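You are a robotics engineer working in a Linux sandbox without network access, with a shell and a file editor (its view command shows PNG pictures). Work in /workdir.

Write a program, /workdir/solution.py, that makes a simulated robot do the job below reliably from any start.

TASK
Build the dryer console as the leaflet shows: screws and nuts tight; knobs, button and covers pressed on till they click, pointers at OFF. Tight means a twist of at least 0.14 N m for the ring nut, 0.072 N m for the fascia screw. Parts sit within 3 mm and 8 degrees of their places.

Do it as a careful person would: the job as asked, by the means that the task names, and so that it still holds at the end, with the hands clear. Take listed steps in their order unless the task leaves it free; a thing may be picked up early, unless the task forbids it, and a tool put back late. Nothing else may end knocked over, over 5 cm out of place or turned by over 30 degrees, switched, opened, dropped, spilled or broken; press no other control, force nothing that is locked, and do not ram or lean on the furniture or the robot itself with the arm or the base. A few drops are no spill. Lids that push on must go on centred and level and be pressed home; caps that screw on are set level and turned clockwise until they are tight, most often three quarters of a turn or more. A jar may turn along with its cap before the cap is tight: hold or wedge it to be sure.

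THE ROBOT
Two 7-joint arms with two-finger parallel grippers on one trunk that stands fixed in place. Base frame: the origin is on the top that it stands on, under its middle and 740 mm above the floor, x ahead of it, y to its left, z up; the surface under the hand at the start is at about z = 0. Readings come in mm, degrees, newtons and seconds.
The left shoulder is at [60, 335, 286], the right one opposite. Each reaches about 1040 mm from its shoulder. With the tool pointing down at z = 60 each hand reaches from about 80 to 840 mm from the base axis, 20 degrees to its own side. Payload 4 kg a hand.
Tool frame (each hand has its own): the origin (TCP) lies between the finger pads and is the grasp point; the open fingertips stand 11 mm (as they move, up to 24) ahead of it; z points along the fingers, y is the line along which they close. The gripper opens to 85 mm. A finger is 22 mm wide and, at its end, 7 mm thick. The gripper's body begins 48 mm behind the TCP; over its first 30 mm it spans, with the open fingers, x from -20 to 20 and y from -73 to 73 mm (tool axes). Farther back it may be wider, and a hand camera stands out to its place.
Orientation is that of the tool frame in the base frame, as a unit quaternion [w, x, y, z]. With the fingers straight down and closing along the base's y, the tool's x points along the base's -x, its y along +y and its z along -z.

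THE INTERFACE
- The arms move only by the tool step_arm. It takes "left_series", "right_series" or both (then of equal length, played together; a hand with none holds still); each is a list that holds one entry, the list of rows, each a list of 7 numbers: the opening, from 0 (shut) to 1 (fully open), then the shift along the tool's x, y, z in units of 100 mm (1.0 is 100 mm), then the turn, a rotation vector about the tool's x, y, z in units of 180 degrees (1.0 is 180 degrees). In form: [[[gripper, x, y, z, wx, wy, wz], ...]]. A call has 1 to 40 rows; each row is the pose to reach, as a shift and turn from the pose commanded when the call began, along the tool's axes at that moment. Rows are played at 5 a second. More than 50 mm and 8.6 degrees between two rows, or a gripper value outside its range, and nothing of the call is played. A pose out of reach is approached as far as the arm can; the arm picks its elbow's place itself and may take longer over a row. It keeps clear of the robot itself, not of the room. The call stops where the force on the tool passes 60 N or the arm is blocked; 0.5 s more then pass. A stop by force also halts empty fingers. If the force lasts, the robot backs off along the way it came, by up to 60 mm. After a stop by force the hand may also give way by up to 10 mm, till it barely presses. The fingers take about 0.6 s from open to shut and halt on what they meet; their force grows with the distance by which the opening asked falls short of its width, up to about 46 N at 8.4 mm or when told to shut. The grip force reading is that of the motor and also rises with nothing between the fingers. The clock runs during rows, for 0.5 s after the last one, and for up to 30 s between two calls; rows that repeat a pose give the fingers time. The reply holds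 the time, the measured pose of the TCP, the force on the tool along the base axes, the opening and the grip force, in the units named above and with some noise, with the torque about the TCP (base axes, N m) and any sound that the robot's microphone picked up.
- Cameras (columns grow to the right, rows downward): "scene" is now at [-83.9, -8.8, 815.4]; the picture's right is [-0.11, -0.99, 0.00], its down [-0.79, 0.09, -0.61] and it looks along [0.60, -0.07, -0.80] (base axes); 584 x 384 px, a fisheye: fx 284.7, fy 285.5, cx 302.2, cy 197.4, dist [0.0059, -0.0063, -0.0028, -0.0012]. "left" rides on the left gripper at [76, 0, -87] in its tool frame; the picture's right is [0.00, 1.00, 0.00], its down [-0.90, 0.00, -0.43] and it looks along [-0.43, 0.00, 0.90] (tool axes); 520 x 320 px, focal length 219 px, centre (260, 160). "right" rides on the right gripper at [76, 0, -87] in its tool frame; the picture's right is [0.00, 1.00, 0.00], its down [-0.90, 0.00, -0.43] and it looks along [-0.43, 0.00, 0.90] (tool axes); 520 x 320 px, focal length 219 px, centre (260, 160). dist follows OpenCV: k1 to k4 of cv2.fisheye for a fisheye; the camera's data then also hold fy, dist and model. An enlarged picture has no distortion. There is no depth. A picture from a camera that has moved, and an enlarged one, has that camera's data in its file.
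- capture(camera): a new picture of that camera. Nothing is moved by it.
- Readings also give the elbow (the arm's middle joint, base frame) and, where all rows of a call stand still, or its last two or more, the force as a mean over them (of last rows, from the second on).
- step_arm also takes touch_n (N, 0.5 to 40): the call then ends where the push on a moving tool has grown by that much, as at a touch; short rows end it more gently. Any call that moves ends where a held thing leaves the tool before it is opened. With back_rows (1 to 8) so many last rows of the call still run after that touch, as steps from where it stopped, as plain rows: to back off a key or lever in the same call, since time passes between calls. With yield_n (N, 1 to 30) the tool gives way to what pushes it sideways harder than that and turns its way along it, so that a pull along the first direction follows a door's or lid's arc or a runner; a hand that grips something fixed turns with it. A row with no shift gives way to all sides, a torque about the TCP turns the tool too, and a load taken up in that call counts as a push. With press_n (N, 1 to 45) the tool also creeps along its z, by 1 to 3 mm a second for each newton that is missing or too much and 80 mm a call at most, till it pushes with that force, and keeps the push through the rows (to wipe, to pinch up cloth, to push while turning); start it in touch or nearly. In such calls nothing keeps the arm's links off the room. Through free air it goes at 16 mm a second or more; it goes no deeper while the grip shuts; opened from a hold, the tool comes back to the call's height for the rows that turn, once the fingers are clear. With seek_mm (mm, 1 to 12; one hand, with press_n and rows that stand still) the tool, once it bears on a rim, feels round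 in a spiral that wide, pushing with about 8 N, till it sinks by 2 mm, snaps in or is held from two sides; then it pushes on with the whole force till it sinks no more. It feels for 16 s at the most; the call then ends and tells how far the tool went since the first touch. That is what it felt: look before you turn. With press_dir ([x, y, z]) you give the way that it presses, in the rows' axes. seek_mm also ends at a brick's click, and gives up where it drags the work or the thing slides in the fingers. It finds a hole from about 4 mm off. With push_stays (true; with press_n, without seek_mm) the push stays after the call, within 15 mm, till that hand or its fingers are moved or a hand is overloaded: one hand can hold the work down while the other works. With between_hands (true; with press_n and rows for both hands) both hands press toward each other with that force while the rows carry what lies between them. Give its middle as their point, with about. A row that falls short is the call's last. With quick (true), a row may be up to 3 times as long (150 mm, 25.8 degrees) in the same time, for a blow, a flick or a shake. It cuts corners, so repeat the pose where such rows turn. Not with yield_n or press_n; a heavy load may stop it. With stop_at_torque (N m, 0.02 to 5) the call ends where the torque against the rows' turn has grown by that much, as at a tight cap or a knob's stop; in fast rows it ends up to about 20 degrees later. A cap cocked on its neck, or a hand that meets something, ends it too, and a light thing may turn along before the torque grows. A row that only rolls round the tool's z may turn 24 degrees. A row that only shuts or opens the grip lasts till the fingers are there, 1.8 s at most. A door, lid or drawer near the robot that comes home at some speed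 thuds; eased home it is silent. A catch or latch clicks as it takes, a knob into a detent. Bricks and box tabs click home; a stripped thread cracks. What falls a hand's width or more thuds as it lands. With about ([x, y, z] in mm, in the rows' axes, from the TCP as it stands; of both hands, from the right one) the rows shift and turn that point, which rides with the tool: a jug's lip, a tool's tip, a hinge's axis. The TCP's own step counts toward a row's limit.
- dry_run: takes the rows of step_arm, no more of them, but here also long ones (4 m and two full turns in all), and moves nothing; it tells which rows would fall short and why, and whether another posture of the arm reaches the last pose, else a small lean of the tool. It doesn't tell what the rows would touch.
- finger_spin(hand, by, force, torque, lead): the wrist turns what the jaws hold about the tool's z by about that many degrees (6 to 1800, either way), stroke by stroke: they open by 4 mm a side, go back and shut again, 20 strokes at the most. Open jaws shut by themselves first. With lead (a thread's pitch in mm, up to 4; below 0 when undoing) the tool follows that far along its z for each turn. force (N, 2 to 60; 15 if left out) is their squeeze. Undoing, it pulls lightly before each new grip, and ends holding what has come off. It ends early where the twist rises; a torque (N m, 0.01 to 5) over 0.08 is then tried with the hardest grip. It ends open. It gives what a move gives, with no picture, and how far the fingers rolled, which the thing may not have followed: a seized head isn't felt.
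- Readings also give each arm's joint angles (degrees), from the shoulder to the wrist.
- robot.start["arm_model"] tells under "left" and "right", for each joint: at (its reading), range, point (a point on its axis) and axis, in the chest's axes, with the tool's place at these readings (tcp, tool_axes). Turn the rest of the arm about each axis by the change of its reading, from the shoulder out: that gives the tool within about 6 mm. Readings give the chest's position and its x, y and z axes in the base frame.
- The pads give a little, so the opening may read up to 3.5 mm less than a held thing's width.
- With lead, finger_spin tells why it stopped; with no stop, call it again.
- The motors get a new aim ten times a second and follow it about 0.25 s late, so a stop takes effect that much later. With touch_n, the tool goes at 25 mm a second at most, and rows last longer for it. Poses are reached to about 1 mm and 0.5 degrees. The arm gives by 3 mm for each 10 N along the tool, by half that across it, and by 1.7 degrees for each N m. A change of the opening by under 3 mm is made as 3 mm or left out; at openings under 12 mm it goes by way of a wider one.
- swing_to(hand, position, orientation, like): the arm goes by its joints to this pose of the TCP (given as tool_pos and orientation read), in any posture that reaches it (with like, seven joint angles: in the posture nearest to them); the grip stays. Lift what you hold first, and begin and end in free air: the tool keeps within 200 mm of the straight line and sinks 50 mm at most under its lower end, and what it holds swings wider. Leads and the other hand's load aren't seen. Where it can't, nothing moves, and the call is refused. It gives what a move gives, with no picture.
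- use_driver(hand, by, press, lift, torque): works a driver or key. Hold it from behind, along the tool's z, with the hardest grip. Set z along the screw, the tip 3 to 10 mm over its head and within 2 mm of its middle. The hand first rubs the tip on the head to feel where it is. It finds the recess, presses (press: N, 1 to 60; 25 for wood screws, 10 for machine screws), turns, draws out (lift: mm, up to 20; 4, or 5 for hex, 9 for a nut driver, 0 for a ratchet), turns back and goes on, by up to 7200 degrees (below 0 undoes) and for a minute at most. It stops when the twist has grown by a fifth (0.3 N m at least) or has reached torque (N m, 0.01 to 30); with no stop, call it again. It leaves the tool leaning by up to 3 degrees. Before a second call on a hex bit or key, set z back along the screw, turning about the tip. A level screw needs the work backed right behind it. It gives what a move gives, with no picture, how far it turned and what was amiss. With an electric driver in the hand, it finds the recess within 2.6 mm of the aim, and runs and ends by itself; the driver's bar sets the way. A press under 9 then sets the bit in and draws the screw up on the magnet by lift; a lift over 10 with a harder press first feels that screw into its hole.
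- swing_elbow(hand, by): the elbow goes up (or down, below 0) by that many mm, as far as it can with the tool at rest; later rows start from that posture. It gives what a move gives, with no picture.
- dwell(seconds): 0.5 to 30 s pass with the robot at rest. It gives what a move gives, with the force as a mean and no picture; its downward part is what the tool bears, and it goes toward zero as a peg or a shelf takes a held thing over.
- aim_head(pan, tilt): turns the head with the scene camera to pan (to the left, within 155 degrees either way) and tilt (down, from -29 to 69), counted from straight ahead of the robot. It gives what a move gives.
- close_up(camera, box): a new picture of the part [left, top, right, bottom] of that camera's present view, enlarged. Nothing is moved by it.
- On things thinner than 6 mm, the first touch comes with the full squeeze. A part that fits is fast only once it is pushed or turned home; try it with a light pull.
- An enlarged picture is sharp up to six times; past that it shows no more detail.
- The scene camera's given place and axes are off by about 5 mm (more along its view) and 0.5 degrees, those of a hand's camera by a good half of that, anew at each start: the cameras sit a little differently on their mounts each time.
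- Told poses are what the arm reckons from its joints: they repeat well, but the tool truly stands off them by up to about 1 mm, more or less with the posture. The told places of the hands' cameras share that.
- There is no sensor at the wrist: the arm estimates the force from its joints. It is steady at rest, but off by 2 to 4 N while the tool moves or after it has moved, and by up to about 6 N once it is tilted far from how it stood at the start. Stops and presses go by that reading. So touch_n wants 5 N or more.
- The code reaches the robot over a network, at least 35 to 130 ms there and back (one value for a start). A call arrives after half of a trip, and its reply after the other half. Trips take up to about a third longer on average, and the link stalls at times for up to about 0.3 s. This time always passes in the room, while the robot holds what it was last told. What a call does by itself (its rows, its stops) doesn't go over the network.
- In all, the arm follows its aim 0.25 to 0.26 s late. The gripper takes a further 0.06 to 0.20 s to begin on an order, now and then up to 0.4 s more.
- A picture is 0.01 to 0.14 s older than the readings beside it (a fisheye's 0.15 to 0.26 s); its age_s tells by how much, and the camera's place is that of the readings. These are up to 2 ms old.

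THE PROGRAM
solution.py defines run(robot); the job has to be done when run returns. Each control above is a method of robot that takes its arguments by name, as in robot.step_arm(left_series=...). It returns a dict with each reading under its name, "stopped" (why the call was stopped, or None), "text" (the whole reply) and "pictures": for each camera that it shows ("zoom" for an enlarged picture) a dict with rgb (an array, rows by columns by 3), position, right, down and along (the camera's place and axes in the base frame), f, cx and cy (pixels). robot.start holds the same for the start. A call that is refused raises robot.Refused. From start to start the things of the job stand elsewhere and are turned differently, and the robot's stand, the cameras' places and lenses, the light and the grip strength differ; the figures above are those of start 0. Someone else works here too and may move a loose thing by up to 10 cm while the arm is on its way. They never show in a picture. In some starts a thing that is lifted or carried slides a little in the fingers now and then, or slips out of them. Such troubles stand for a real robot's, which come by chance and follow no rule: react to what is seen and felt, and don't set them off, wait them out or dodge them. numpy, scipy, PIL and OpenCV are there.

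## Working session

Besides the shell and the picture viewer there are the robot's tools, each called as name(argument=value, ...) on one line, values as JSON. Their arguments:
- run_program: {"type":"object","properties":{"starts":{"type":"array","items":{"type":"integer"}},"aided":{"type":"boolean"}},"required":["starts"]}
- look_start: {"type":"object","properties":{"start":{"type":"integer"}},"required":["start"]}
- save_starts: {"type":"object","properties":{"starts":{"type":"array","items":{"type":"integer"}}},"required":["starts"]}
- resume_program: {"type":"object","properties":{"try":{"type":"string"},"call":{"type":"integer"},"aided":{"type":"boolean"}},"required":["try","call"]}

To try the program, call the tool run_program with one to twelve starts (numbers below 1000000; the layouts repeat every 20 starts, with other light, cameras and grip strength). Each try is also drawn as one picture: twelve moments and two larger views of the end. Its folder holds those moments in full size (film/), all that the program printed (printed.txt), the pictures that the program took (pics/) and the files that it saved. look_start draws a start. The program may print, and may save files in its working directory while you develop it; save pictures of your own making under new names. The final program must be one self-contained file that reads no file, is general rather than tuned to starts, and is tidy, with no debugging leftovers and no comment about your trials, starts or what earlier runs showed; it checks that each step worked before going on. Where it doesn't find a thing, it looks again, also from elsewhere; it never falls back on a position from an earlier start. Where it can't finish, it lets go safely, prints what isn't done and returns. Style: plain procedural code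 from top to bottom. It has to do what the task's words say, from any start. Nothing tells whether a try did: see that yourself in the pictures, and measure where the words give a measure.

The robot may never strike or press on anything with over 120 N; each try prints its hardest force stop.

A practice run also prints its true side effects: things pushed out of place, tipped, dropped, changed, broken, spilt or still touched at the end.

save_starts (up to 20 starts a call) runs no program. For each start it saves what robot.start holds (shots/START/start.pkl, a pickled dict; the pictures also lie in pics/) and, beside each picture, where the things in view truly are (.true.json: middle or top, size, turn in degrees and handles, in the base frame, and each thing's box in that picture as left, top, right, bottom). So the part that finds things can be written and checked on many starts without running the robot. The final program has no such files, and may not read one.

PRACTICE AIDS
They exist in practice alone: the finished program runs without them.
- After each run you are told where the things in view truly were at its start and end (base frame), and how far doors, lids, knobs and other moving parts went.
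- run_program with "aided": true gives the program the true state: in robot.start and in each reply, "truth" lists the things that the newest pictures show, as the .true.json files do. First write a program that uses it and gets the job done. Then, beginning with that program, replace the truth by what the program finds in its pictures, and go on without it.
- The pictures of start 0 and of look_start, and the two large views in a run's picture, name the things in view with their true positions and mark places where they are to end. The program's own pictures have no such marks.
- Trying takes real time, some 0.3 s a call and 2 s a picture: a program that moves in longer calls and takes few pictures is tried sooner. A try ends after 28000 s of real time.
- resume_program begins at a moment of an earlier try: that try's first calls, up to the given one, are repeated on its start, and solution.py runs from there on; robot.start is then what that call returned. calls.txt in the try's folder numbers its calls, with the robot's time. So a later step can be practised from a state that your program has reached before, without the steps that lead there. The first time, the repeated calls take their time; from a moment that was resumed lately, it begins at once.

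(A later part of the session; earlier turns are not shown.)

```bash
cd /workdir; ls; ls src runs | head -50; wc -l src/*.py; cat build.sh
```

```text
__pycache__
build.sh
lib.py
old
pics
runs
shots
solution.py
src
start0
tools
view
runs:
002_start0
003_start0
004_start0
005_start0
006_start0
008_start0
008_start17
008_start9
009_start0
009_start1
009_start2
009_start3
009_start4
009_start5
009_start6
009_start7
009_start8
009_start9
010_start10
010_start11
010_start12
010_start13
010_start14
010_start15
010_start16
010_start17
010_start18
010_start19
011_start0
012_start0
013_start0
014_start0
015_start0
016_start0
017_start0
018_start0
019_start0
020_start0
021_start0
022_start0
023_start0
024_start0
024_start1
024_start2
024_start3
025_start0
025_start1
025_start2
025_start3
   104 src/a_geom.py
   216 src/b_shapes.py
   141 src/c_motion.py
   265 src/d_vision.py
   263 src/e_search.py
   218 src/f_world.py
   198 src/g_travel.py
   441 src/h_handle.py
    85 src/i_job.py
     7 src/t_a.py
    72 src/t_b.py
     8 src/t_drop.py
    25 src/t_stress.py
   124 src/z_dev.py
  2167 total
#!/bin/bash
cd /workdir/src; cat [a-r]_*.py > ../lib.py; cat ../lib.py "$@" > ../solution.py; python3 -m py_compile ../solution.py
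```

```bash
cd /workdir; for d in runs/043_start{1,0,7,10,19}; do echo "#### $d"; grep -n "== \|MISHAP\|REFUSED" $d/log.txt | cut -c1-220 | head -30; done
```

```text
#### runs/043_start1
58:== recover control knob
123:!! MISHAP no grip on it is free
215:190 swing_to REFUSED it found no way there; nothing moved
216:191 swing_to REFUSED it found no way there; nothing moved
225:!! MISHAP the right arm can't swing round there
247:214 swing_to REFUSED it found no way there; nothing moved
248:215 swing_to REFUSED it found no way there; nothing moved
257:!! MISHAP the right arm can't swing round there
281:== FAILED
299:== recover fascia
#### runs/043_start0
35:== recover control knob
84:== FAILED
96:== recover end cover
110:!! MISHAP it isn't where it was
127:== recover fascia
132:!! MISHAP no grip on it is free
181:!! MISHAP no grip on it is free
198:!! MISHAP it isn't where it was
247:!! MISHAP no grip on it is free
249:== FAILED
#### runs/043_start7
39:== recover end cover
54:== recover control knob
99:== FAILED
101:!! MISHAP no grip on it is free
114:== recover control knob
133:!! MISHAP no grip on it is free
211:!! MISHAP no grip on it is free
213:== FAILED
230:== recover fascia
#### runs/043_start10
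37:== recover end cover
66:== recover control knob
85:!! MISHAP no grip on it is free
151:== FAILED
170:== recover fascia
#### runs/043_start19
35:== recover control knob
76:== recover end cover
109:!! MISHAP it isn't where it was
127:== recover control knob
138:!! MISHAP the fingers came down on something
147:!! MISHAP it isn't where it was
161:== recover fascia
166:!! MISHAP no grip on it is free
181:!! MISHAP it isn't where it was
197:!! MISHAP it isn't where it was
213:!! MISHAP it isn't where it was
229:!! MISHAP it isn't where it was
245:!! MISHAP it isn't where it was
247:== FAILED
```

```bash
cd /workdir; cat src/a_geom.py src/c_motion.py src/i_job.py
```

```text
"""Builds the dryer console as its leaflet shows.

Lengths are in mm, angles in degrees, forces in N. A pose is a 4 x 4 matrix. Every part has its origin
in the middle of its foot; its x runs along the console toward the start button, its y toward OFF.
"""
from collections import Counter
from functools import cache
from itertools import islice, product

import cv2
import numpy as np
from scipy.optimize import least_squares
from scipy.spatial import cKDTree
from scipy.spatial.transform import Rotation

HANDS = ("left", "right")
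SIDE = {"left": 1, "right": -1}
SHOULDER = {"left": np.array([60., 335., 286.]), "right": np.array([60., -335., 286.])}
UPPER_ARM, FOREARM, WRIST_TO_TCP = 420.8, 314.4, 309.5
JOINT_ENDS = np.array([170., 100., 170., 140., 170., 113., 170.])
DOWN = np.diag([-1., 1., -1., 1.])

READINGS = {}   # the newest readings of the robot
GRIP = {}       # the opening last asked of each hand
MOUNT = {}      # each hand camera's pose in its tool frame: as told, and as measured
PLACE = {}      # where the housing, the trays and the leaflet were last seen
LOOSE = []      # the loose parts that have been seen: name, pose and match of each
LOST = []       # places where a part went missing and that haven't been searched since
FAILED = []     # name and pose of the part at each attempt that failed
FITTED = []     # name and seat of each part that has been fitted
WANTED = {}     # how many parts of each name are still to be fitted
RANDOM = np.random.default_rng(0)


class Mishap(Exception):
    """An attempt went wrong; another may do better."""


class Trouble(Exception):
    """A step can't be done."""


# ---------------------------------------------------------------- poses

def shift(x=0., y=0., z=0.):
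    pose = np.eye(4)
    pose[:3, 3] = x, y, z
    return pose


def turn(x=0., y=0., z=0.):
    pose = np.eye(4)
    pose[:3, :3] = Rotation.from_rotvec([x, y, z], degrees=True).as_matrix()
    return pose


def inverse(pose):
    return np.linalg.inv(pose)


def carry(pose, points):
    return np.asarray(points, float) @ pose[:3, :3].T + pose[:3, 3]


def as_vector(pose):
    return np.r_[pose[:3, 3], Rotation.from_matrix(pose[:3, :3]).as_rotvec(degrees=True)]


def as_pose(vector):
    return shift(*vector[:3]) @ turn(*vector[3:])


def wrap(angle, period=360.):
    return (angle + period / 2) % period - period / 2


def bearing(vector):
    return np.degrees(np.arctan2(vector[1], vector[0]))


def yaw_of(pose):
    return bearing(pose[:3, 0])


def tilt_of(pose):
    return np.degrees(np.arccos(np.clip(pose[2, 2], -1, 1)))


def angle_between(a, b):
    return np.linalg.norm(as_vector(inverse(a) @ b)[3:])


def upright(point, yaw):
    return shift(*point) @ turn(z=yaw)


def apart(a, b):
    return np.linalg.norm(a[:2, 3] - b[:2, 3])


def raised(pose, by):
    return shift(z=by) @ pose


# ---------------------------------------------------------------- moving the arms

def note(reply):
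    READINGS.update({key: value for key, value in reply.items() if key.startswith(HANDS)})
    if "left the tool" in (reply.get("stopped") or ""):
        raise Mishap("it slipped from the fingers")
    return reply


def tool(hand):
    w, x, y, z = READINGS[hand + "_orientation"]
    pose = shift(*READINGS[hand + "_tool_pos"])
    pose[:3, :3] = Rotation.from_quat([x, y, z, w]).as_matrix()
    return pose


def opening(hand):
    return READINGS[hand + "_grip_width"]


def azimuth(hand, point):
    return bearing(np.asarray(point)[:2] - SHOULDER[hand][:2])


def hand_pose(point, yaw, lean=(0., 0.)):
    """Fingers down; at yaw 180 the camera is on the far side. lean is a level rotation vector."""
    return shift(*point) @ turn(*lean) @ turn(z=yaw) @ DOWN


def hand_terms(hand, pose):
    """Point, yaw and lean of a pose, the yaw counted so that no move passes the wrist's end stop."""
    axis = np.cross([0, 0, -1.], pose[:3, 2])
    lean = axis[:2] / max(np.linalg.norm(axis), 1e-9) * tilt_of(pose @ DOWN)
    yaw = yaw_of(turn(*-lean) @ pose @ DOWN)
    ahead = azimuth(hand, carry(pose, [0, 0, -WRIST_TO_TCP]))
    return np.r_[pose[:3, 3], ahead + (yaw - ahead) % 360, lean]


def awkwardness(hand, pose):
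    """How far the wrist is rolled from the middle of its range."""
    return abs(wrap(hand_terms(hand, pose)[3] - azimuth(hand, pose[:3, 3]) - 180))


def at_ease(hand, point):
    """Fingers down at a point, with the wrist in the middle of its range."""
    return hand_pose(point, 180 + azimuth(hand, point))


def lies_over(pose):
    return tilt_of(pose @ DOWN) > 30


def arm_pose(hand, joints):
    a, b, c, d, e, f, g = joints * SIDE[hand] ** np.arange(1, 8)
    return shift(*SHOULDER[hand]) @ turn(z=-a) @ turn(y=b) @ shift(z=UPPER_ARM) @ turn(z=c) @ turn(y=d) \
        @ shift(z=FOREARM) @ turn(z=e) @ turn(y=f) @ shift(z=WRIST_TO_TCP) @ turn(z=g + 180)


def joints_for(hand, pose):
    """The joint angles that reach a pose with the elbow up; a hand that lies over may have its wrist bent back."""
    span = carry(pose, [0, 0, -WRIST_TO_TCP]) - SHOULDER[hand]
    bend = np.arccos(np.clip((span @ span - UPPER_ARM ** 2 - FOREARM ** 2) / (2 * UPPER_ARM * FOREARM), -1, 1))
    pitch = np.arctan2(np.hypot(*span[:2]), span[2]) - np.arctan2(FOREARM * np.sin(bend), UPPER_ARM + FOREARM * np.cos(bend))
    wrist = inverse(turn(z=bearing(span)) @ turn(y=np.degrees(pitch + bend))) @ pose @ turn(z=180)
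    wrist = Rotation.from_matrix(wrist[:3, :3]).as_euler("ZYZ", degrees=True) * [SIDE[hand], 1, SIDE[hand]]
    if lies_over(pose):
        wrist = min(wrist, wrap(wrist * [1, -1, 1] + [180, 0, 180]), key=lambda angles: abs(angles).max())
    return np.r_[-SIDE[hand] * bearing(span), np.degrees(pitch), 0, np.degrees(bend), wrist]


def slack(hand, pose):
    """How many degrees the joint that is nearest to its end has left at a pose; below 0 the pose is out of reach."""
    joints = joints_for(hand, pose)
    return min(joints[3] - 22, *(JOINT_ENDS - abs(joints))[:7 if lies_over(pose) else 6])


def play(robot, hand, poses, grips=None, **options):
    """Plays poses that are given in the tool's present frame."""
    grips = grips or [GRIP[hand]] * len(poses)
    GRIP[hand] = grips[-1]
    rows = [[grip / 85] + (as_vector(pose) / [100, 100, 100, 180, 180, 180]).tolist() for grip, pose in zip(grips, poses)]
    return note(robot.step_arm(**{hand + "_series": [rows]}, **options))


def path_through(hand, poses, step=45.):
    """Straight lines from the first pose through the others, as hand terms at most step mm and 8 degrees apart."""
    here, path = hand_terms(hand, poses[0]), []
    roll, wrist = here[3] - azimuth(hand, here) - 180, -SIDE[hand] * READINGS[hand + "_joint angles"][6]
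    if abs(roll) > 130 and roll * wrist < 0:
        here[3] -= 360 * np.sign(roll)
    for pose in poses[1:]:
        way = hand_terms(hand, pose) - here
        if abs(wrap(way[3])) < 35:
            way[3] = wrap(way[3])
        count = int(max(np.linalg.norm(way[:3]) / step, (abs(way[3]) + np.linalg.norm(way[4:])) / 8)) + 1
        path += [here + way * (i + 1) / count for i in range(count)]
        here = here + way
    return path


def move(robot, hand, *goals, grip=None, step=45., rest=0, **options):
    """Goes through the goals in straight lines."""
    if grip is not None:
        GRIP[hand] = float(np.clip(grip, 0, 85))
    path = path_through(hand, [tool(hand), *goals], step)
    path += path[-1:] * rest
    while True:
        count, back = 1, inverse(tool(hand))
        while count < min(40, len(path)) and abs(path[count][3] - path[0][3]) < 140:
            count += 1
        reply = play(robot, hand, [back @ hand_pose(t[:3], t[3], t[4:]) for t in path[:count]], **options)
        path = path[count:]
        if not path or reply["stopped"] or "out of reach" in reply["text"]:
            return reply


def set_grip(robot, hand, width, rows=1):
    GRIP[hand] = float(np.clip(width, 0, 85))
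    play(robot, hand, [np.eye(4)] * rows)
    return opening(hand)


def swing(robot, hand, goal):
    """Brings the arm by its joints to a pose with the elbow up, in stages that keep the TCP near the straight line."""
    first, last, origin = np.array(READINGS[hand + "_joint angles"]), joints_for(hand, goal), tool(hand)[:3, 3]
    count, bearers = int(abs(last - first).max() / 45) + 1, np.eye(7)[:, [0, 1, 3]]
    for share in np.arange(1, count + 1) / count:
        joints, point = first + share * (last - first), origin + share * (goal[:3, 3] - origin)

        def misses(by):
            angles = joints + bearers @ by
            return np.r_[(arm_pose(hand, angles)[:3, 3] - point) * [1, 1, 5], 100 * max(0, angles[3] - JOINT_ENDS[3])]

        joints = joints + bearers @ least_squares(misses, np.zeros(3)).x
        pose = arm_pose(hand, joints)
        x, y, z, w = Rotation.from_matrix(pose[:3, :3]).as_quat().tolist()
        try:
            note(robot.swing_to(hand=hand, position=pose[:3, 3].tolist(), orientation=[w, x, y, z], like=joints.tolist()))
        except robot.Refused:
            if share == 1:
                raise Mishap(f"the {hand} arm can't swing round there") from None


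# ---------------------------------------------------------------- the job

FASTENING = {"fascia screw": tighten, "ring nut": tighten, "start button": press, "control knob": press, "end cover": press}


def prepare(robot):
    """Readies both arms and their cameras, and finds the housing, the trays and the leaflet."""
    note(robot.start)
    update_console()
    for hand, point in (("left", (500, 330, 280)), ("right", (520, -330, 310))):
        GRIP[hand] = 85.
        mount_as_told(robot, hand)
        swing(robot, hand, hand_pose(point, 180, (0, -10)))
        calibrate(robot, hand)
    for x, y in ((340, 100), (330, 220), (320, 0)):
        note_fixture(overview(robot, "left", x, y), "leaflet")
        if "leaflet" in PLACE:
            break
    else:
        raise Trouble("the leaflet's stand isn't in its place and may be in the arms' way")
    for count, (hand, x, y) in enumerate(VIEWPOINTS, 1):
        survey(robot, hand, x, y, missing="fascia screw" if hand == "left" else None)
        if count >= 4 and "housing" in PLACE:
            return
    raise Trouble("the housing isn't to be seen")


def back_off(robot):
    """Takes both hands up from the work."""
    for hand in HANDS:
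        if tool(hand)[2, 3] < LEVELS[0]:
            move(robot, hand, raised(tool(hand), LEVELS[0] - tool(hand)[2, 3]))


def install(robot, name, seat):
    """Fits one part, and goes at it again where an attempt goes wrong. Returns how many attempts did."""
    FAILED.clear()
    mishaps = 0
    for _ in range(16):
        part = None
        try:
            part = find(robot, name, seat)
            if not is_on(part, seat):
                bring(robot, part, seat)
            if is_on(part, seat):
                if name in FASTENING:
                    FASTENING[name](robot, part, seat)
                forget(part)
                FITTED.append((name, seat))
                update_console()
                return mishaps
        except (Mishap, robot.Refused) as mishap:
            print(f"{name}: {mishap}; trying again")
            FAILED.extend([(name, part["pose"])] if part else [])
            mishaps += 1
            back_off(robot)
    raise Trouble(f"the {name} can't be fitted")


def check_seats(robot):
    """Looks over the parts that so far only stand in their seats, and puts back any that has been knocked out."""
    for _ in range(len(FITTED)):
        name, seat = FITTED.pop(0)
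        update_console()
        part = dict(name=name, pose=PLACE["housing"] @ seat, match=.6)
        LOOSE.append(part)
        try:
            see_part(robot, hand_over(robot, part, 65, 50), part, tab_hidden=True)
        except Mishap as mishap:
            print(f"{name}: {mishap}")
        install(robot, name, seat)


def run(robot):
    try:
        prepare(robot)
        for name, seat in STEPS:
            if install(robot, name, seat) and WANTED["fascia"]:
                check_seats(robot)
        print("The console is built.")
    except (Trouble, Mishap, robot.Refused) as trouble:
        print(f"Stopped: {trouble}. Not fitted: {', '.join(f'{count} {name}' for name, count in WANTED.items() if count)}.")
    back_off(robot)
```

```bash
cd /workdir; cat src/h_handle.py | head -230
```

```text
# ---------------------------------------------------------------- choosing a grip

HOVER = 45.                     # how far the hand stands back to look at what it is about to take
STAGE_X = (134, 70, 26)         # places on the fascia where a part can be left to be taken anew


def lying(part):
    return tilt_of(part["pose"]) > 45


def points_of(part):
    return carry(part["pose"], SHAPES[part["name"]]["edges"][:, :3])


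def manners(part):
    """The manners in which a part can be handled, the best first."""
    name, how, tilt = part["name"], HANDLING[part["name"]], tilt_of(part["pose"])
    if not lying(part):
        goals = ["seat"] + ["fascia"] * (level_at(part["pose"][:3, 3]) < FASCIA_Z)
        crosswise = [how | dict(width=GIRTHS[name][0], yaws=(0, 180), rest=np.eye(4), goals=["tray"])] if name in GIRTHS else []
        return [manner | dict(lean=lean) for manner in [how | dict(goals=goals), *crosswise] for lean in LEANS]
    if name == "fascia screw":
        return SCREW_ON_ITS_SIDE
    up, boxy, result = bearing(part["pose"][2]), SHAPES[name]["period"] > 0, []
    spins = (90 * round(up / 90) if boxy else up) + np.arange(0, 360 if tilt > 150 else 1, 90)
    for depth, (lean, by), spin in product((5, -6 if boxy else 2), RIGHTINGS, spins):
        before, after = (resting(name, turn(y=-angle) @ turn(z=-spin)) for angle in (tilt, max(0, tilt - by)))
        result.append(how | dict(width=GIRTHS.get(name, [how["width"]] * 2)[round(spin / 90) % 2], base=inverse(before), rest=after,
                                  tips=middle_of(name, before)[2] - depth, yaws=[180 * (lean > 0)], lean=lean, goals=["tray"]))
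    return result


def lowest(pose, width):
    """The height of the fingertips' lowest point."""
    points = hand_points(width)
    return carry(pose, points[points[:, 2] > 0])[:, 2].min()


def grips(how, aside):
    """The poses that a part can have in the tool frame, with the fingertips above the floor that it stands on."""
    grasp = shift(z=how["tips"] + 5) @ DOWN @ turn(y=how["lean"]) @ shift(aside, 0, 5 - tip_length(how["width"]))
    lift = max(0., .7 - lowest(grasp, how["width"]))
    return [inverse(how["base"] @ turn(z=yaw) @ raised(grasp, lift)) for yaw in how["yaws"] if lift < 2.3]


def squared(part, target, held):
    """The target, turned as far as the part allows so that the fingers close along the console."""
    if part["name"] in KEYED or lying(part):
        return target
    return target @ turn(z=90 - yaw_of(inverse(held) @ DOWN))


def free_spots(part):
    """The places on each tray that have the most room round them."""
    obstacles = [thing for thing in things(but=part) if thing[1] is not SHAPES["switch tray"]]
    rings = [ring(r, 14, step=12.)[:, :3] for r in (0.1, 30, 60)]
    spots = [carry(PLACE[tray], list(product((-40, 0, 40), range(-105, 106, 35), [TRAY_Z]))) for tray in TRAYS.values() if tray in PLACE]
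    return [spot for group in spots for spot in sorted(group, key=lambda spot: sum(clearance(spot + points, obstacles) for points in rings))[-3:]]


def choices(part, how, seat):
    """Where a part can go next, in the housing's frame and the best first, with the heights of mouth and stop there."""
    if "tray" in how["goals"]:
        return [([inverse(PLACE["housing"]) @ upright(spot, yaw) @ how["rest"] for spot in free_spots(part) for yaw in range(0, 360, 30)], 0., 0.)]
    seats = [[seat]]
    if lying(part):
        seats = [[shift(x, 0, seat[2, 3]) @ turn(z=bearing([x, 0]) + yaw) for yaw in range(-50, 51, 10)]
                 for x in sorted({seat[0, 3], SCREW_X})]
    stages = [shift(x, 0, FASCIA_Z) @ (LYING_SCREW if lying(part) else np.eye(4)) for x in STAGE_X if not WANTED["fascia"]]
    return [(group, how["mouth"], how["stop"]) for group in seats if "seat" in how["goals"]] \
        + [([stage], 0., 0.) for stage in stages if "fascia" in how["goals"] and apart(PLACE["housing"] @ stage, part["pose"]) > 20]


def room_at(pose, width, floor, obstacles):
    """The hand's clearance at a pose; the floor that its fingertips work on doesn't count."""
    points = carry(pose, hand_points(width))
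    near = np.linalg.norm(points[:, :2] - pose[:2, 3], axis=1) < 70
    points[near, 2] = np.maximum(points[near, 2], floor + 5)
    return clearance(points, obstacles + [(np.eye(4), TABLE)])


def rate(part, way, strict):
    """The cost of a way to take a part and set it down; not a number if it can't be done so."""
    hand, width = way["hand"], way["width"]
    pick, on_housing = part["pose"] @ inverse(way["held"]), raised(way["target"] @ inverse(way["held"]), way["stop"])
    place = PLACE["housing"] @ on_housing
    if strict and not lying(part) and max(awkwardness(hand, pick), awkwardness(hand, place)) > 130:
        return np.nan
    if any(pose[2, 0] < -.75 or tilt_of(pose @ DOWN) > 80 for pose in (pick, place)):
        return np.nan
    if "tray" in way["goals"]:
        if lowest(place, width) < TRAY_Z + .5:
            return np.nan
    elif lowest(on_housing, width) < FASCIA_Z * (not WANTED["fascia"]) or (lies_over(place) and on_housing[0, 3] * SIDE[hand] < 0):
        return np.nan
    poses = [pick, place, at_least(place, SWING_LEVEL)] + [at_least(pick, SWING_LEVEL)] * bool(lies_over(pick))
    spare = min(slack(hand, pose) - 8 * lies_over(pose) for pose in poses)
    if spare < 0:
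        return np.nan
    floor = 0. if WANTED["fascia"] else level_at(place[:3, 3])
    room = room_at(place, width + 8, floor, things(but=part)) + 2 * (not lies_over(place))
    if room < (2.5 if strict else .5):
        return np.nan
    stretch = sum(np.linalg.norm(pose[:2, 3] - SHOULDER[hand][:2]) for pose in (pick, place))
    return awkwardness(hand, pick) + (-8 * min(spare, 20) if lies_over(place) else awkwardness(hand, place) / 2) \
        + stretch / 2 - 15 * (min(way["room"], 9) + min(room, 9)) - 60 * is_near(hand, hover_for(part, way))


def best_way(part, how, seat):
    """The best way to take a part toward its seat in one manner, if there is any; it varies from failure to failure."""
    floor, obstacles = min(level_at(part["pose"][:3, 3]), points_of(part)[:, 2].min() + 5), things(but=part)
    groups = [[how | dict(held=held, span=span, room=room_at(part["pose"] @ inverse(held), span, floor, obstacles))
               for held in grips(how, aside)] for span, aside in product((how["width"] + 12, how["width"] + 6), how["asides"])]
    if not any(grip["room"] > .5 for group in groups for grip in group):
        return None
    for strict, (targets, mouth, stop), group in product((True, False), choices(part, how, seat), groups):
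        ways = [dict(grip, hand=hand, target=squared(part, target, grip["held"]), mouth=mouth, stop=stop)
                for hand, grip, target in product(HANDS, group, targets) if grip["room"] > (2.5 if strict else .5)]
        costs = np.array([rate(part, way, strict) for way in ways])
        if not np.isnan(costs).all():
            whims = np.random.default_rng(failures(part)).normal(0, 60 * (failures(part) > 0), len(ways))
            return ways[np.nanargmin(costs + whims)]
    return None


def plan(part, seat):
    """The way to take a part in the best manner that is free, or in a later one where that has failed twice."""
    ways = list(islice(filter(None, (best_way(part, how, seat) for how in manners(part))), max(1, failures(part))))
    return ways[-1] if ways else None


# ---------------------------------------------------------------- taking and setting down

def hover_for(part, way):
    return part["pose"] @ inverse(way["held"]) @ shift(z=-HOVER)


def approach(robot, part, seat):
    """Brings a hand over a part and looks at it from there. Returns the way to take it."""
    way = plan(part, seat)
    for _ in range(4):
        if way is None:
            if not failures(part):
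                break
            drag_clear(robot, part, seat)
            way = plan(part, seat)
            continue
        expected = part["pose"]
        travel(robot, way["hand"], hover_for(part, way), way["span"])
        see_part(robot, way["hand"], part)
        if tilt_of(part["pose"]) < 2.5:
            part["pose"] = settled(part["name"], part["pose"])
        earlier, way = way, plan(part, seat)
        if way and is_near(way["hand"], hover_for(part, way)):
            return way
        if apart(expected, part["pose"]) < 2.5 and angle_between(expected, part["pose"]) < 8:
            return earlier
    lose(part, part["pose"][:3, 3])
    raise Mishap("no grip on it is free")


def top_of(part):
    points = points_of(part)
    return shift(*points[points[:, 2] > points[:, 2].max() - SHAPES[part["name"]]["size"] / 8].mean(0))


def drag_clear(robot, part, seat):
    """Draws a part that lies hemmed in toward the open, with the shut fingertips on its top."""
    obstacles, points = things(but=part), points_of(part) + [0, 0, 3]
    strokes = [shift(*step) for step in ring(25, 0, step=13.)[:, :3]]
    stroke = max(strokes, key=lambda stroke: sum(clearance(points + share * stroke[:3, 3], obstacles) for share in (.2, .5, 1)))

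    def ease(choice):
        hand, pose = choice[0], top_of(part) @ choice[1]
        return min(min(slack(hand, at), room_at(at, 0, 0., obstacles), 4) for at in (pose, stroke @ pose)) - awkwardness(hand, pose) / 300

    touches = [turn(z=yaw) @ DOWN @ shift(z=-tip_length(0)) for yaw in ALL_ROUND]
    hand, touch = max(product(HANDS, touches), key=ease)
    if ease((hand, touch)) < -2 or (clearance(points, obstacles) > 15 and not lying(part)):
        return
    travel(robot, hand, raised(top_of(part) @ touch, HOVER), min(15 + SHAPES[part["name"]]["size"], 70))
    see_part(robot, hand, part)
    if plan(part, seat):
        return
    move(robot, hand, raised(top_of(part) @ touch, 12), grip=0, rest=2)
    feel_down(robot, hand, top_of(part) @ touch, 12.)
    move(robot, hand, raised(tool(hand), -2.5), raised(stroke @ tool(hand), -2.5), step=4.)
    move(robot, hand, raised(tool(hand), 6), step=3.)
    move(robot, hand, raised(tool(hand), HOVER), grip=20)
    part["pose"] = stroke @ part["pose"]
    see_part(robot, hand, part)


def feel_down(robot, hand, goal, beyond=0.):
    """Goes gently down to a pose or somewhat beyond. Returns how far above that pose the hand ends."""
    move(robot, hand, raised(goal, -beyond), touch_n=7)
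    return tool(hand)[2, 3] - goal[2, 3]


def take(robot, part, way):
    """Grips a part. Returns its pose in the tool frame."""
    hand, name, grasp = way["hand"], part["name"], part["pose"] @ inverse(way["held"])
    move(robot, hand, grasp @ shift(z=-min(SHAPES[name]["face"] - way["tips"] + 6, 20) - 15 * lies_over(grasp)), grip=way["span"])
    if feel_down(robot, hand, grasp, 1.3 if name == "fascia" else 3.5 * (way["tips"] < 2)) > (7 if "tray" in way["goals"] else 3):
        raise Mishap("the fingers came down on something")
    least, most = (way["width"] - 2, way["width"] + 2) if way["mouth"] else (2.5, way["width"] + 5)
    for width in sorted({max(least - 7, 0), 0}, reverse=True):
        if not least < set_grip(robot, hand, width) < most:
            set_grip(robot, hand, way["span"], 2)
            raise Mishap("the fingers didn't close on it")
    held = way["held"].copy()
    held[[0, 2], 3] = (inverse(tool(hand)) @ part["pose"])[[0, 2], 3]
    return held


def comes_free(robot, hand, idle):
    """Lifts a gripped part a little, and sets it back if the console hangs on it; idle is the force on the empty hand."""
    grasp = tool(hand)
    move(robot, hand, raised(grasp, 10), step=5., rest=2)
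    free = idle - READINGS[hand + "_force"][2] < 5
    if not free:
        move(robot, hand, grasp, step=3.)
    return free


def line_up(robot, hand, name, held, target, mouth):
    """Brings a held part down over its target, looking at both on the way. Returns its pose in the tool frame.
    The fascia hides the housing under it, so it is first held to one side."""
```

```bash
cd /workdir; cat src/h_handle.py | tail -n +231
```

```text
    stations = [shift(0, -85, mouth + 24)] * (name == "fascia") + [shift(z=mouth + 24), shift(z=max(mouth, 2) + 4)]
    for attempt in range(3):
        for station in stations:
            goal = PLACE["housing"] @ station @ target @ inverse(held)
            point = raised(PLACE["housing"] @ target, station[2, 3] + 5)[:3, 3]
            if station is not stations[-1]:
                travel(robot, hand, goal)
            elif feel_down(robot, hand, goal) > 2.5:
                break
            if name == "fascia" and station is not stations[0]:
                held = see_held(look(robot, hand, point, 110), name, held)
                continue
            held, seen = see_both(robot, hand, name, held, point)
            if not seen:
                break
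        else:
            return held
        survey(robot, hand, *viewpoint_for(point)[1:] if attempt else (tool(hand)[0, 3] - 40, tool(hand)[1, 3]))
    raise Mishap("it can't be lined up")


def wiggle(robot, hand):
    """Rubs a held part round on what it has caught on."""
    turns = np.radians(np.arange(0, 1080, 60))
    play(robot, hand, [shift(2 * np.cos(a), 2 * np.sin(a), 1.) @ turn(z=.5 * np.sin(2.4 * a)) for a in turns] + [np.eye(4)])


def lower(robot, hand, name, held, goal, depth):
    """Lowers a held part to its goal, which lies that deep in its mouth; where it catches, it is tried a little to each side."""
    radii, inside = ((.6, 1.3), KNOB_BORE - 3) if name == "control knob" else ((1.2, 2.2), depth - 3)
    tries = [(0, 0, 0)] + [(r * np.cos(a), r * np.sin(a), r * np.sin(2.4 * a) * min(1, 60 / SHAPES[name]["size"]))
                           for r in radii for a in np.radians([180, 0, 270, 90, 225, 45, 135, 315])]
    gaps = [depth]
    for x, y, yaw in tries:
        aim = shift(x, y) @ shift(*goal[:3, 3]) @ turn(z=yaw) @ shift(*-goal[:3, 3]) @ goal @ inverse(held)
        move(robot, hand, raised(aim, gaps[-1] + 2.5))
        gap = feel_down(robot, hand, aim, 3.)
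        if name == "fascia" and 1.5 < gap < 7:
            wiggle(robot, hand)
            gap = feel_down(robot, hand, aim, 3.)
        if name == "fascia screw" and 0 < depth and gap < 3:
            feel_down(robot, hand, aim, 2.)
            held = see_pushed_back(robot, hand, name, held)
            gap = (tool(hand) @ held)[2, 3] - goal[2, 3]
        gaps.append(gap)
        goes_no_deeper = sum(other < inside for other in gaps) >= (8 if name == "fascia" else 4) and gap < min(gaps) + .7
        if gap < 2.2 or not depth or goes_no_deeper:
            return
        move(robot, hand, raised(tool(hand), 2.5))
    raise Mishap("it doesn't go into its place")


def ease_off(robot, hand):
    """Takes the hand's push off what it has set down."""
    push = READINGS[hand + "_force"][2]
    if push > 4:
        play(robot, hand, [inverse(tool(hand)) @ raised(tool(hand), .2 * push)])


def stand_screw(robot, hand, held, target):
    """Stands a held screw in the fascia's hole, and draws that hole over the thread with it."""
    mouth, stop = HANDLING["fascia screw"]["mouth"], HANDLING["fascia screw"]["stop"]
    offset = see_fascia_offset(robot, hand, held, target)
    lower(robot, hand, "fascia screw", held, shift(*offset, stop) @ PLACE["housing"] @ target, mouth - stop)
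    if np.linalg.norm(offset) > 1.2:
        ease_off(robot, hand)
        over_thread = shift(*-offset) @ tool(hand)
        move(robot, hand, raised(tool(hand), 1.), raised(over_thread, 1.), step=1.)
        feel_down(robot, hand, over_thread, 1.5)


def release(robot, hand):
    ease_off(robot, hand)
    set_grip(robot, hand, opening(hand) + 8, 3)
    move(robot, hand, raised(tool(hand), 6), raised(tool(hand), HOVER))


def put_back(robot, hand, part, held):
    """Sets a held part down where it was taken, or else where the hand is."""
    try:
        if not holding(hand):
            raise Mishap("it has been dropped")
        move(robot, hand, at_least(tool(hand), SWING_LEVEL))
        travel(robot, hand, at_least(part["pose"] @ inverse(held), SWING_LEVEL))
    except (Mishap, robot.Refused):
        lose(part, tool(hand)[:3, 3])
    if holding(hand):
        feel_down(robot, hand, tool(hand), tool(hand)[2, 3])
        release(robot, hand)


def bring(robot, part, seat):
    """Takes a part and sets it on its seat, or on a place from which it can go there next."""
    name, way = part["name"], approach(robot, part, seat)
    hand, target, mouth, stop = way["hand"], way["target"], way["mouth"], way["stop"]
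    idle = READINGS[hand + "_force"][2]
    held = take(robot, part, way)
    if not WANTED["fascia"] and apart(part["pose"], PLACE["housing"] @ seat) < 10 and not comes_free(robot, hand, idle):
        part["pose"] = PLACE["housing"] @ seat
        return release(robot, hand)
    try:
        if "tray" in way["goals"]:
            travel(robot, hand, raised(PLACE["housing"] @ target @ inverse(held), 25))
            feel_down(robot, hand, tool(hand), 35.)
            release(robot, hand)
            return lose(part, (PLACE["housing"] @ target)[:3, 3])
        held = line_up(robot, hand, name, held, target, mouth)
        if name == "fascia screw" and mouth:
            stand_screw(robot, hand, held, target)
        else:
            lower(robot, hand, name, held, raised(PLACE["housing"] @ target, stop), mouth - stop)
    except (Mishap, robot.Refused):
        put_back(robot, hand, part, held)
        raise
    release(robot, hand)
    part["pose"] = raised(PLACE["housing"] @ target, stop)
    see_part(robot, hand, part, tab_hidden=True)


def is_on(part, seat):
    """Whether a part stands on its seat, as far down as it goes by itself."""
    name, offset = part["name"], inverse(PLACE["housing"] @ seat) @ part["pose"]
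    true_turn = abs(wrap(yaw_of(offset), 360 if name in KEYED else SHAPES[name]["period"] or 1)) < (4.5 if name == "control knob" else 7)
    return np.linalg.norm(offset[:2, 3]) < 2.5 and offset[2, 3] < HANDLING[name]["stop"] + 3 and tilt_of(offset) < 7 and true_turn


# ---------------------------------------------------------------- making parts fast

def hand_over(robot, part, height, width):
    """Brings the nearest hand that reaches a part over it, with its wrist in the middle of its range. Returns that hand."""
    point = carry(part["pose"], [0, 0, height + tip_length(width)])
    hands = [hand for hand in HANDS if slack(hand, at_ease(hand, point)) > 0]
    if not hands:
        raise Trouble(f"the {part['name']} is out of reach")
    hand = min(hands, key=lambda hand: apart(tool(hand), part["pose"]))
    travel(robot, hand, at_ease(hand, point), width)
    return hand


def run_down(robot, hand, width):
    """Spins a loose screw or nut down its thread with a light grip."""
    angles = [*range(-24, -121, -24), *range(-120, 121, 24), *range(120, -1, -24)]
    grips = [width + 10] * 5 + [width - 2.5] * 11 + [width + 10] * 6
    for _ in range(8):
        play(robot, hand, [turn(z=angle) for angle in angles], grips)


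def tighten(robot, part, seat):
    """Turns a screw or nut with the fingertips until the twist says that it is tight and it is seen to be down."""
    name, width = part["name"], HANDLING[part["name"]]["width"]
    torque, pitch = {"fascia screw": (.1, .8), "ring nut": (.2, 1.)}[name]
    tight = False
    for _ in range(8):
        hand = hand_over(robot, part, 45, width + 10)
        see_part(robot, hand, part)
        if not is_on(part, seat):
            raise Mishap("it has left its seat")
        loose = (inverse(PLACE["housing"] @ seat) @ part["pose"])[2, 3] > 2.5
        if tight and not loose:
            return
        grasp = hand_pose([*part["pose"][:2, 3], FASCIA_Z + tip_length(width)], hand_terms(hand, tool(hand))[3])
        move(robot, hand, raised(grasp, 14))
        if feel_down(robot, hand, grasp, 4.) > 3:
            raise Mishap("the fingers came down on something")
        move(robot, hand, raised(tool(hand), 1.))
        if loose:
            run_down(robot, hand, width)
        for _ in range(5):
            reply = note(robot.finger_spin(hand=hand, by=720, force=15, torque=torque, lead=pitch))
            GRIP[hand] = opening(hand)
            if reply["stopped"]:
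                break
        tight = "twist" in (reply["stopped"] or "")
        part["pose"] = PLACE["housing"] @ seat
    raise Mishap("it doesn't get tight")


def push_home(robot, hand, home):
    """Pushes ever harder on what is under the shut fingertips. Returns whether it clicks, and whether it is down."""
    move(robot, hand, raised(home, 10))
    gap = feel_down(robot, hand, home, 3.)
    for pushes in range(1, 16):
        reply = play(robot, hand, [shift(z=2.5)] * 2)
        clicked, gap = "snap" in str(reply.get("heard")), min(gap, tool(hand)[2, 3] - home[2, 3])
        if clicked or reply["stopped"] or READINGS[hand + "_force"][2] > 47:
            break
    play(robot, hand, [shift(z=-2.5 * row) for row in range(2, pushes + 6, 2)])
    return clicked, clicked or gap < 1.2


def press(robot, part, seat):
    """Presses a part on until it clicks, or is felt and seen to have clicked before. One that has caught is rubbed
    into place; a cover is else set on anew."""
    top = {"control knob": 26., "start button": 13., "end cover": 22.}[part["name"]]
    hand = hand_over(robot, part, top + 25, 0)
    home = hand_pose(carry(PLACE["housing"] @ seat, [0, 0, top + tip_length(0)]), yaw_of(PLACE["housing"]) + 90)
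    clicked, down = push_home(robot, hand, home)
    if not down:
        feel_down(robot, hand, home)
        wiggle(robot, hand)
        clicked, down = push_home(robot, hand, home)
    move(robot, hand, raised(home, 35), grip=50)
    if clicked:
        return
    if down:
        part["pose"] = PLACE["housing"] @ seat
    see_part(robot, hand, part)
    if not down and part["name"] == "end cover":
        bring(robot, part, seat)
    if not (down and is_on(part, seat)):
        raise Mishap("it hasn't clicked on")
```

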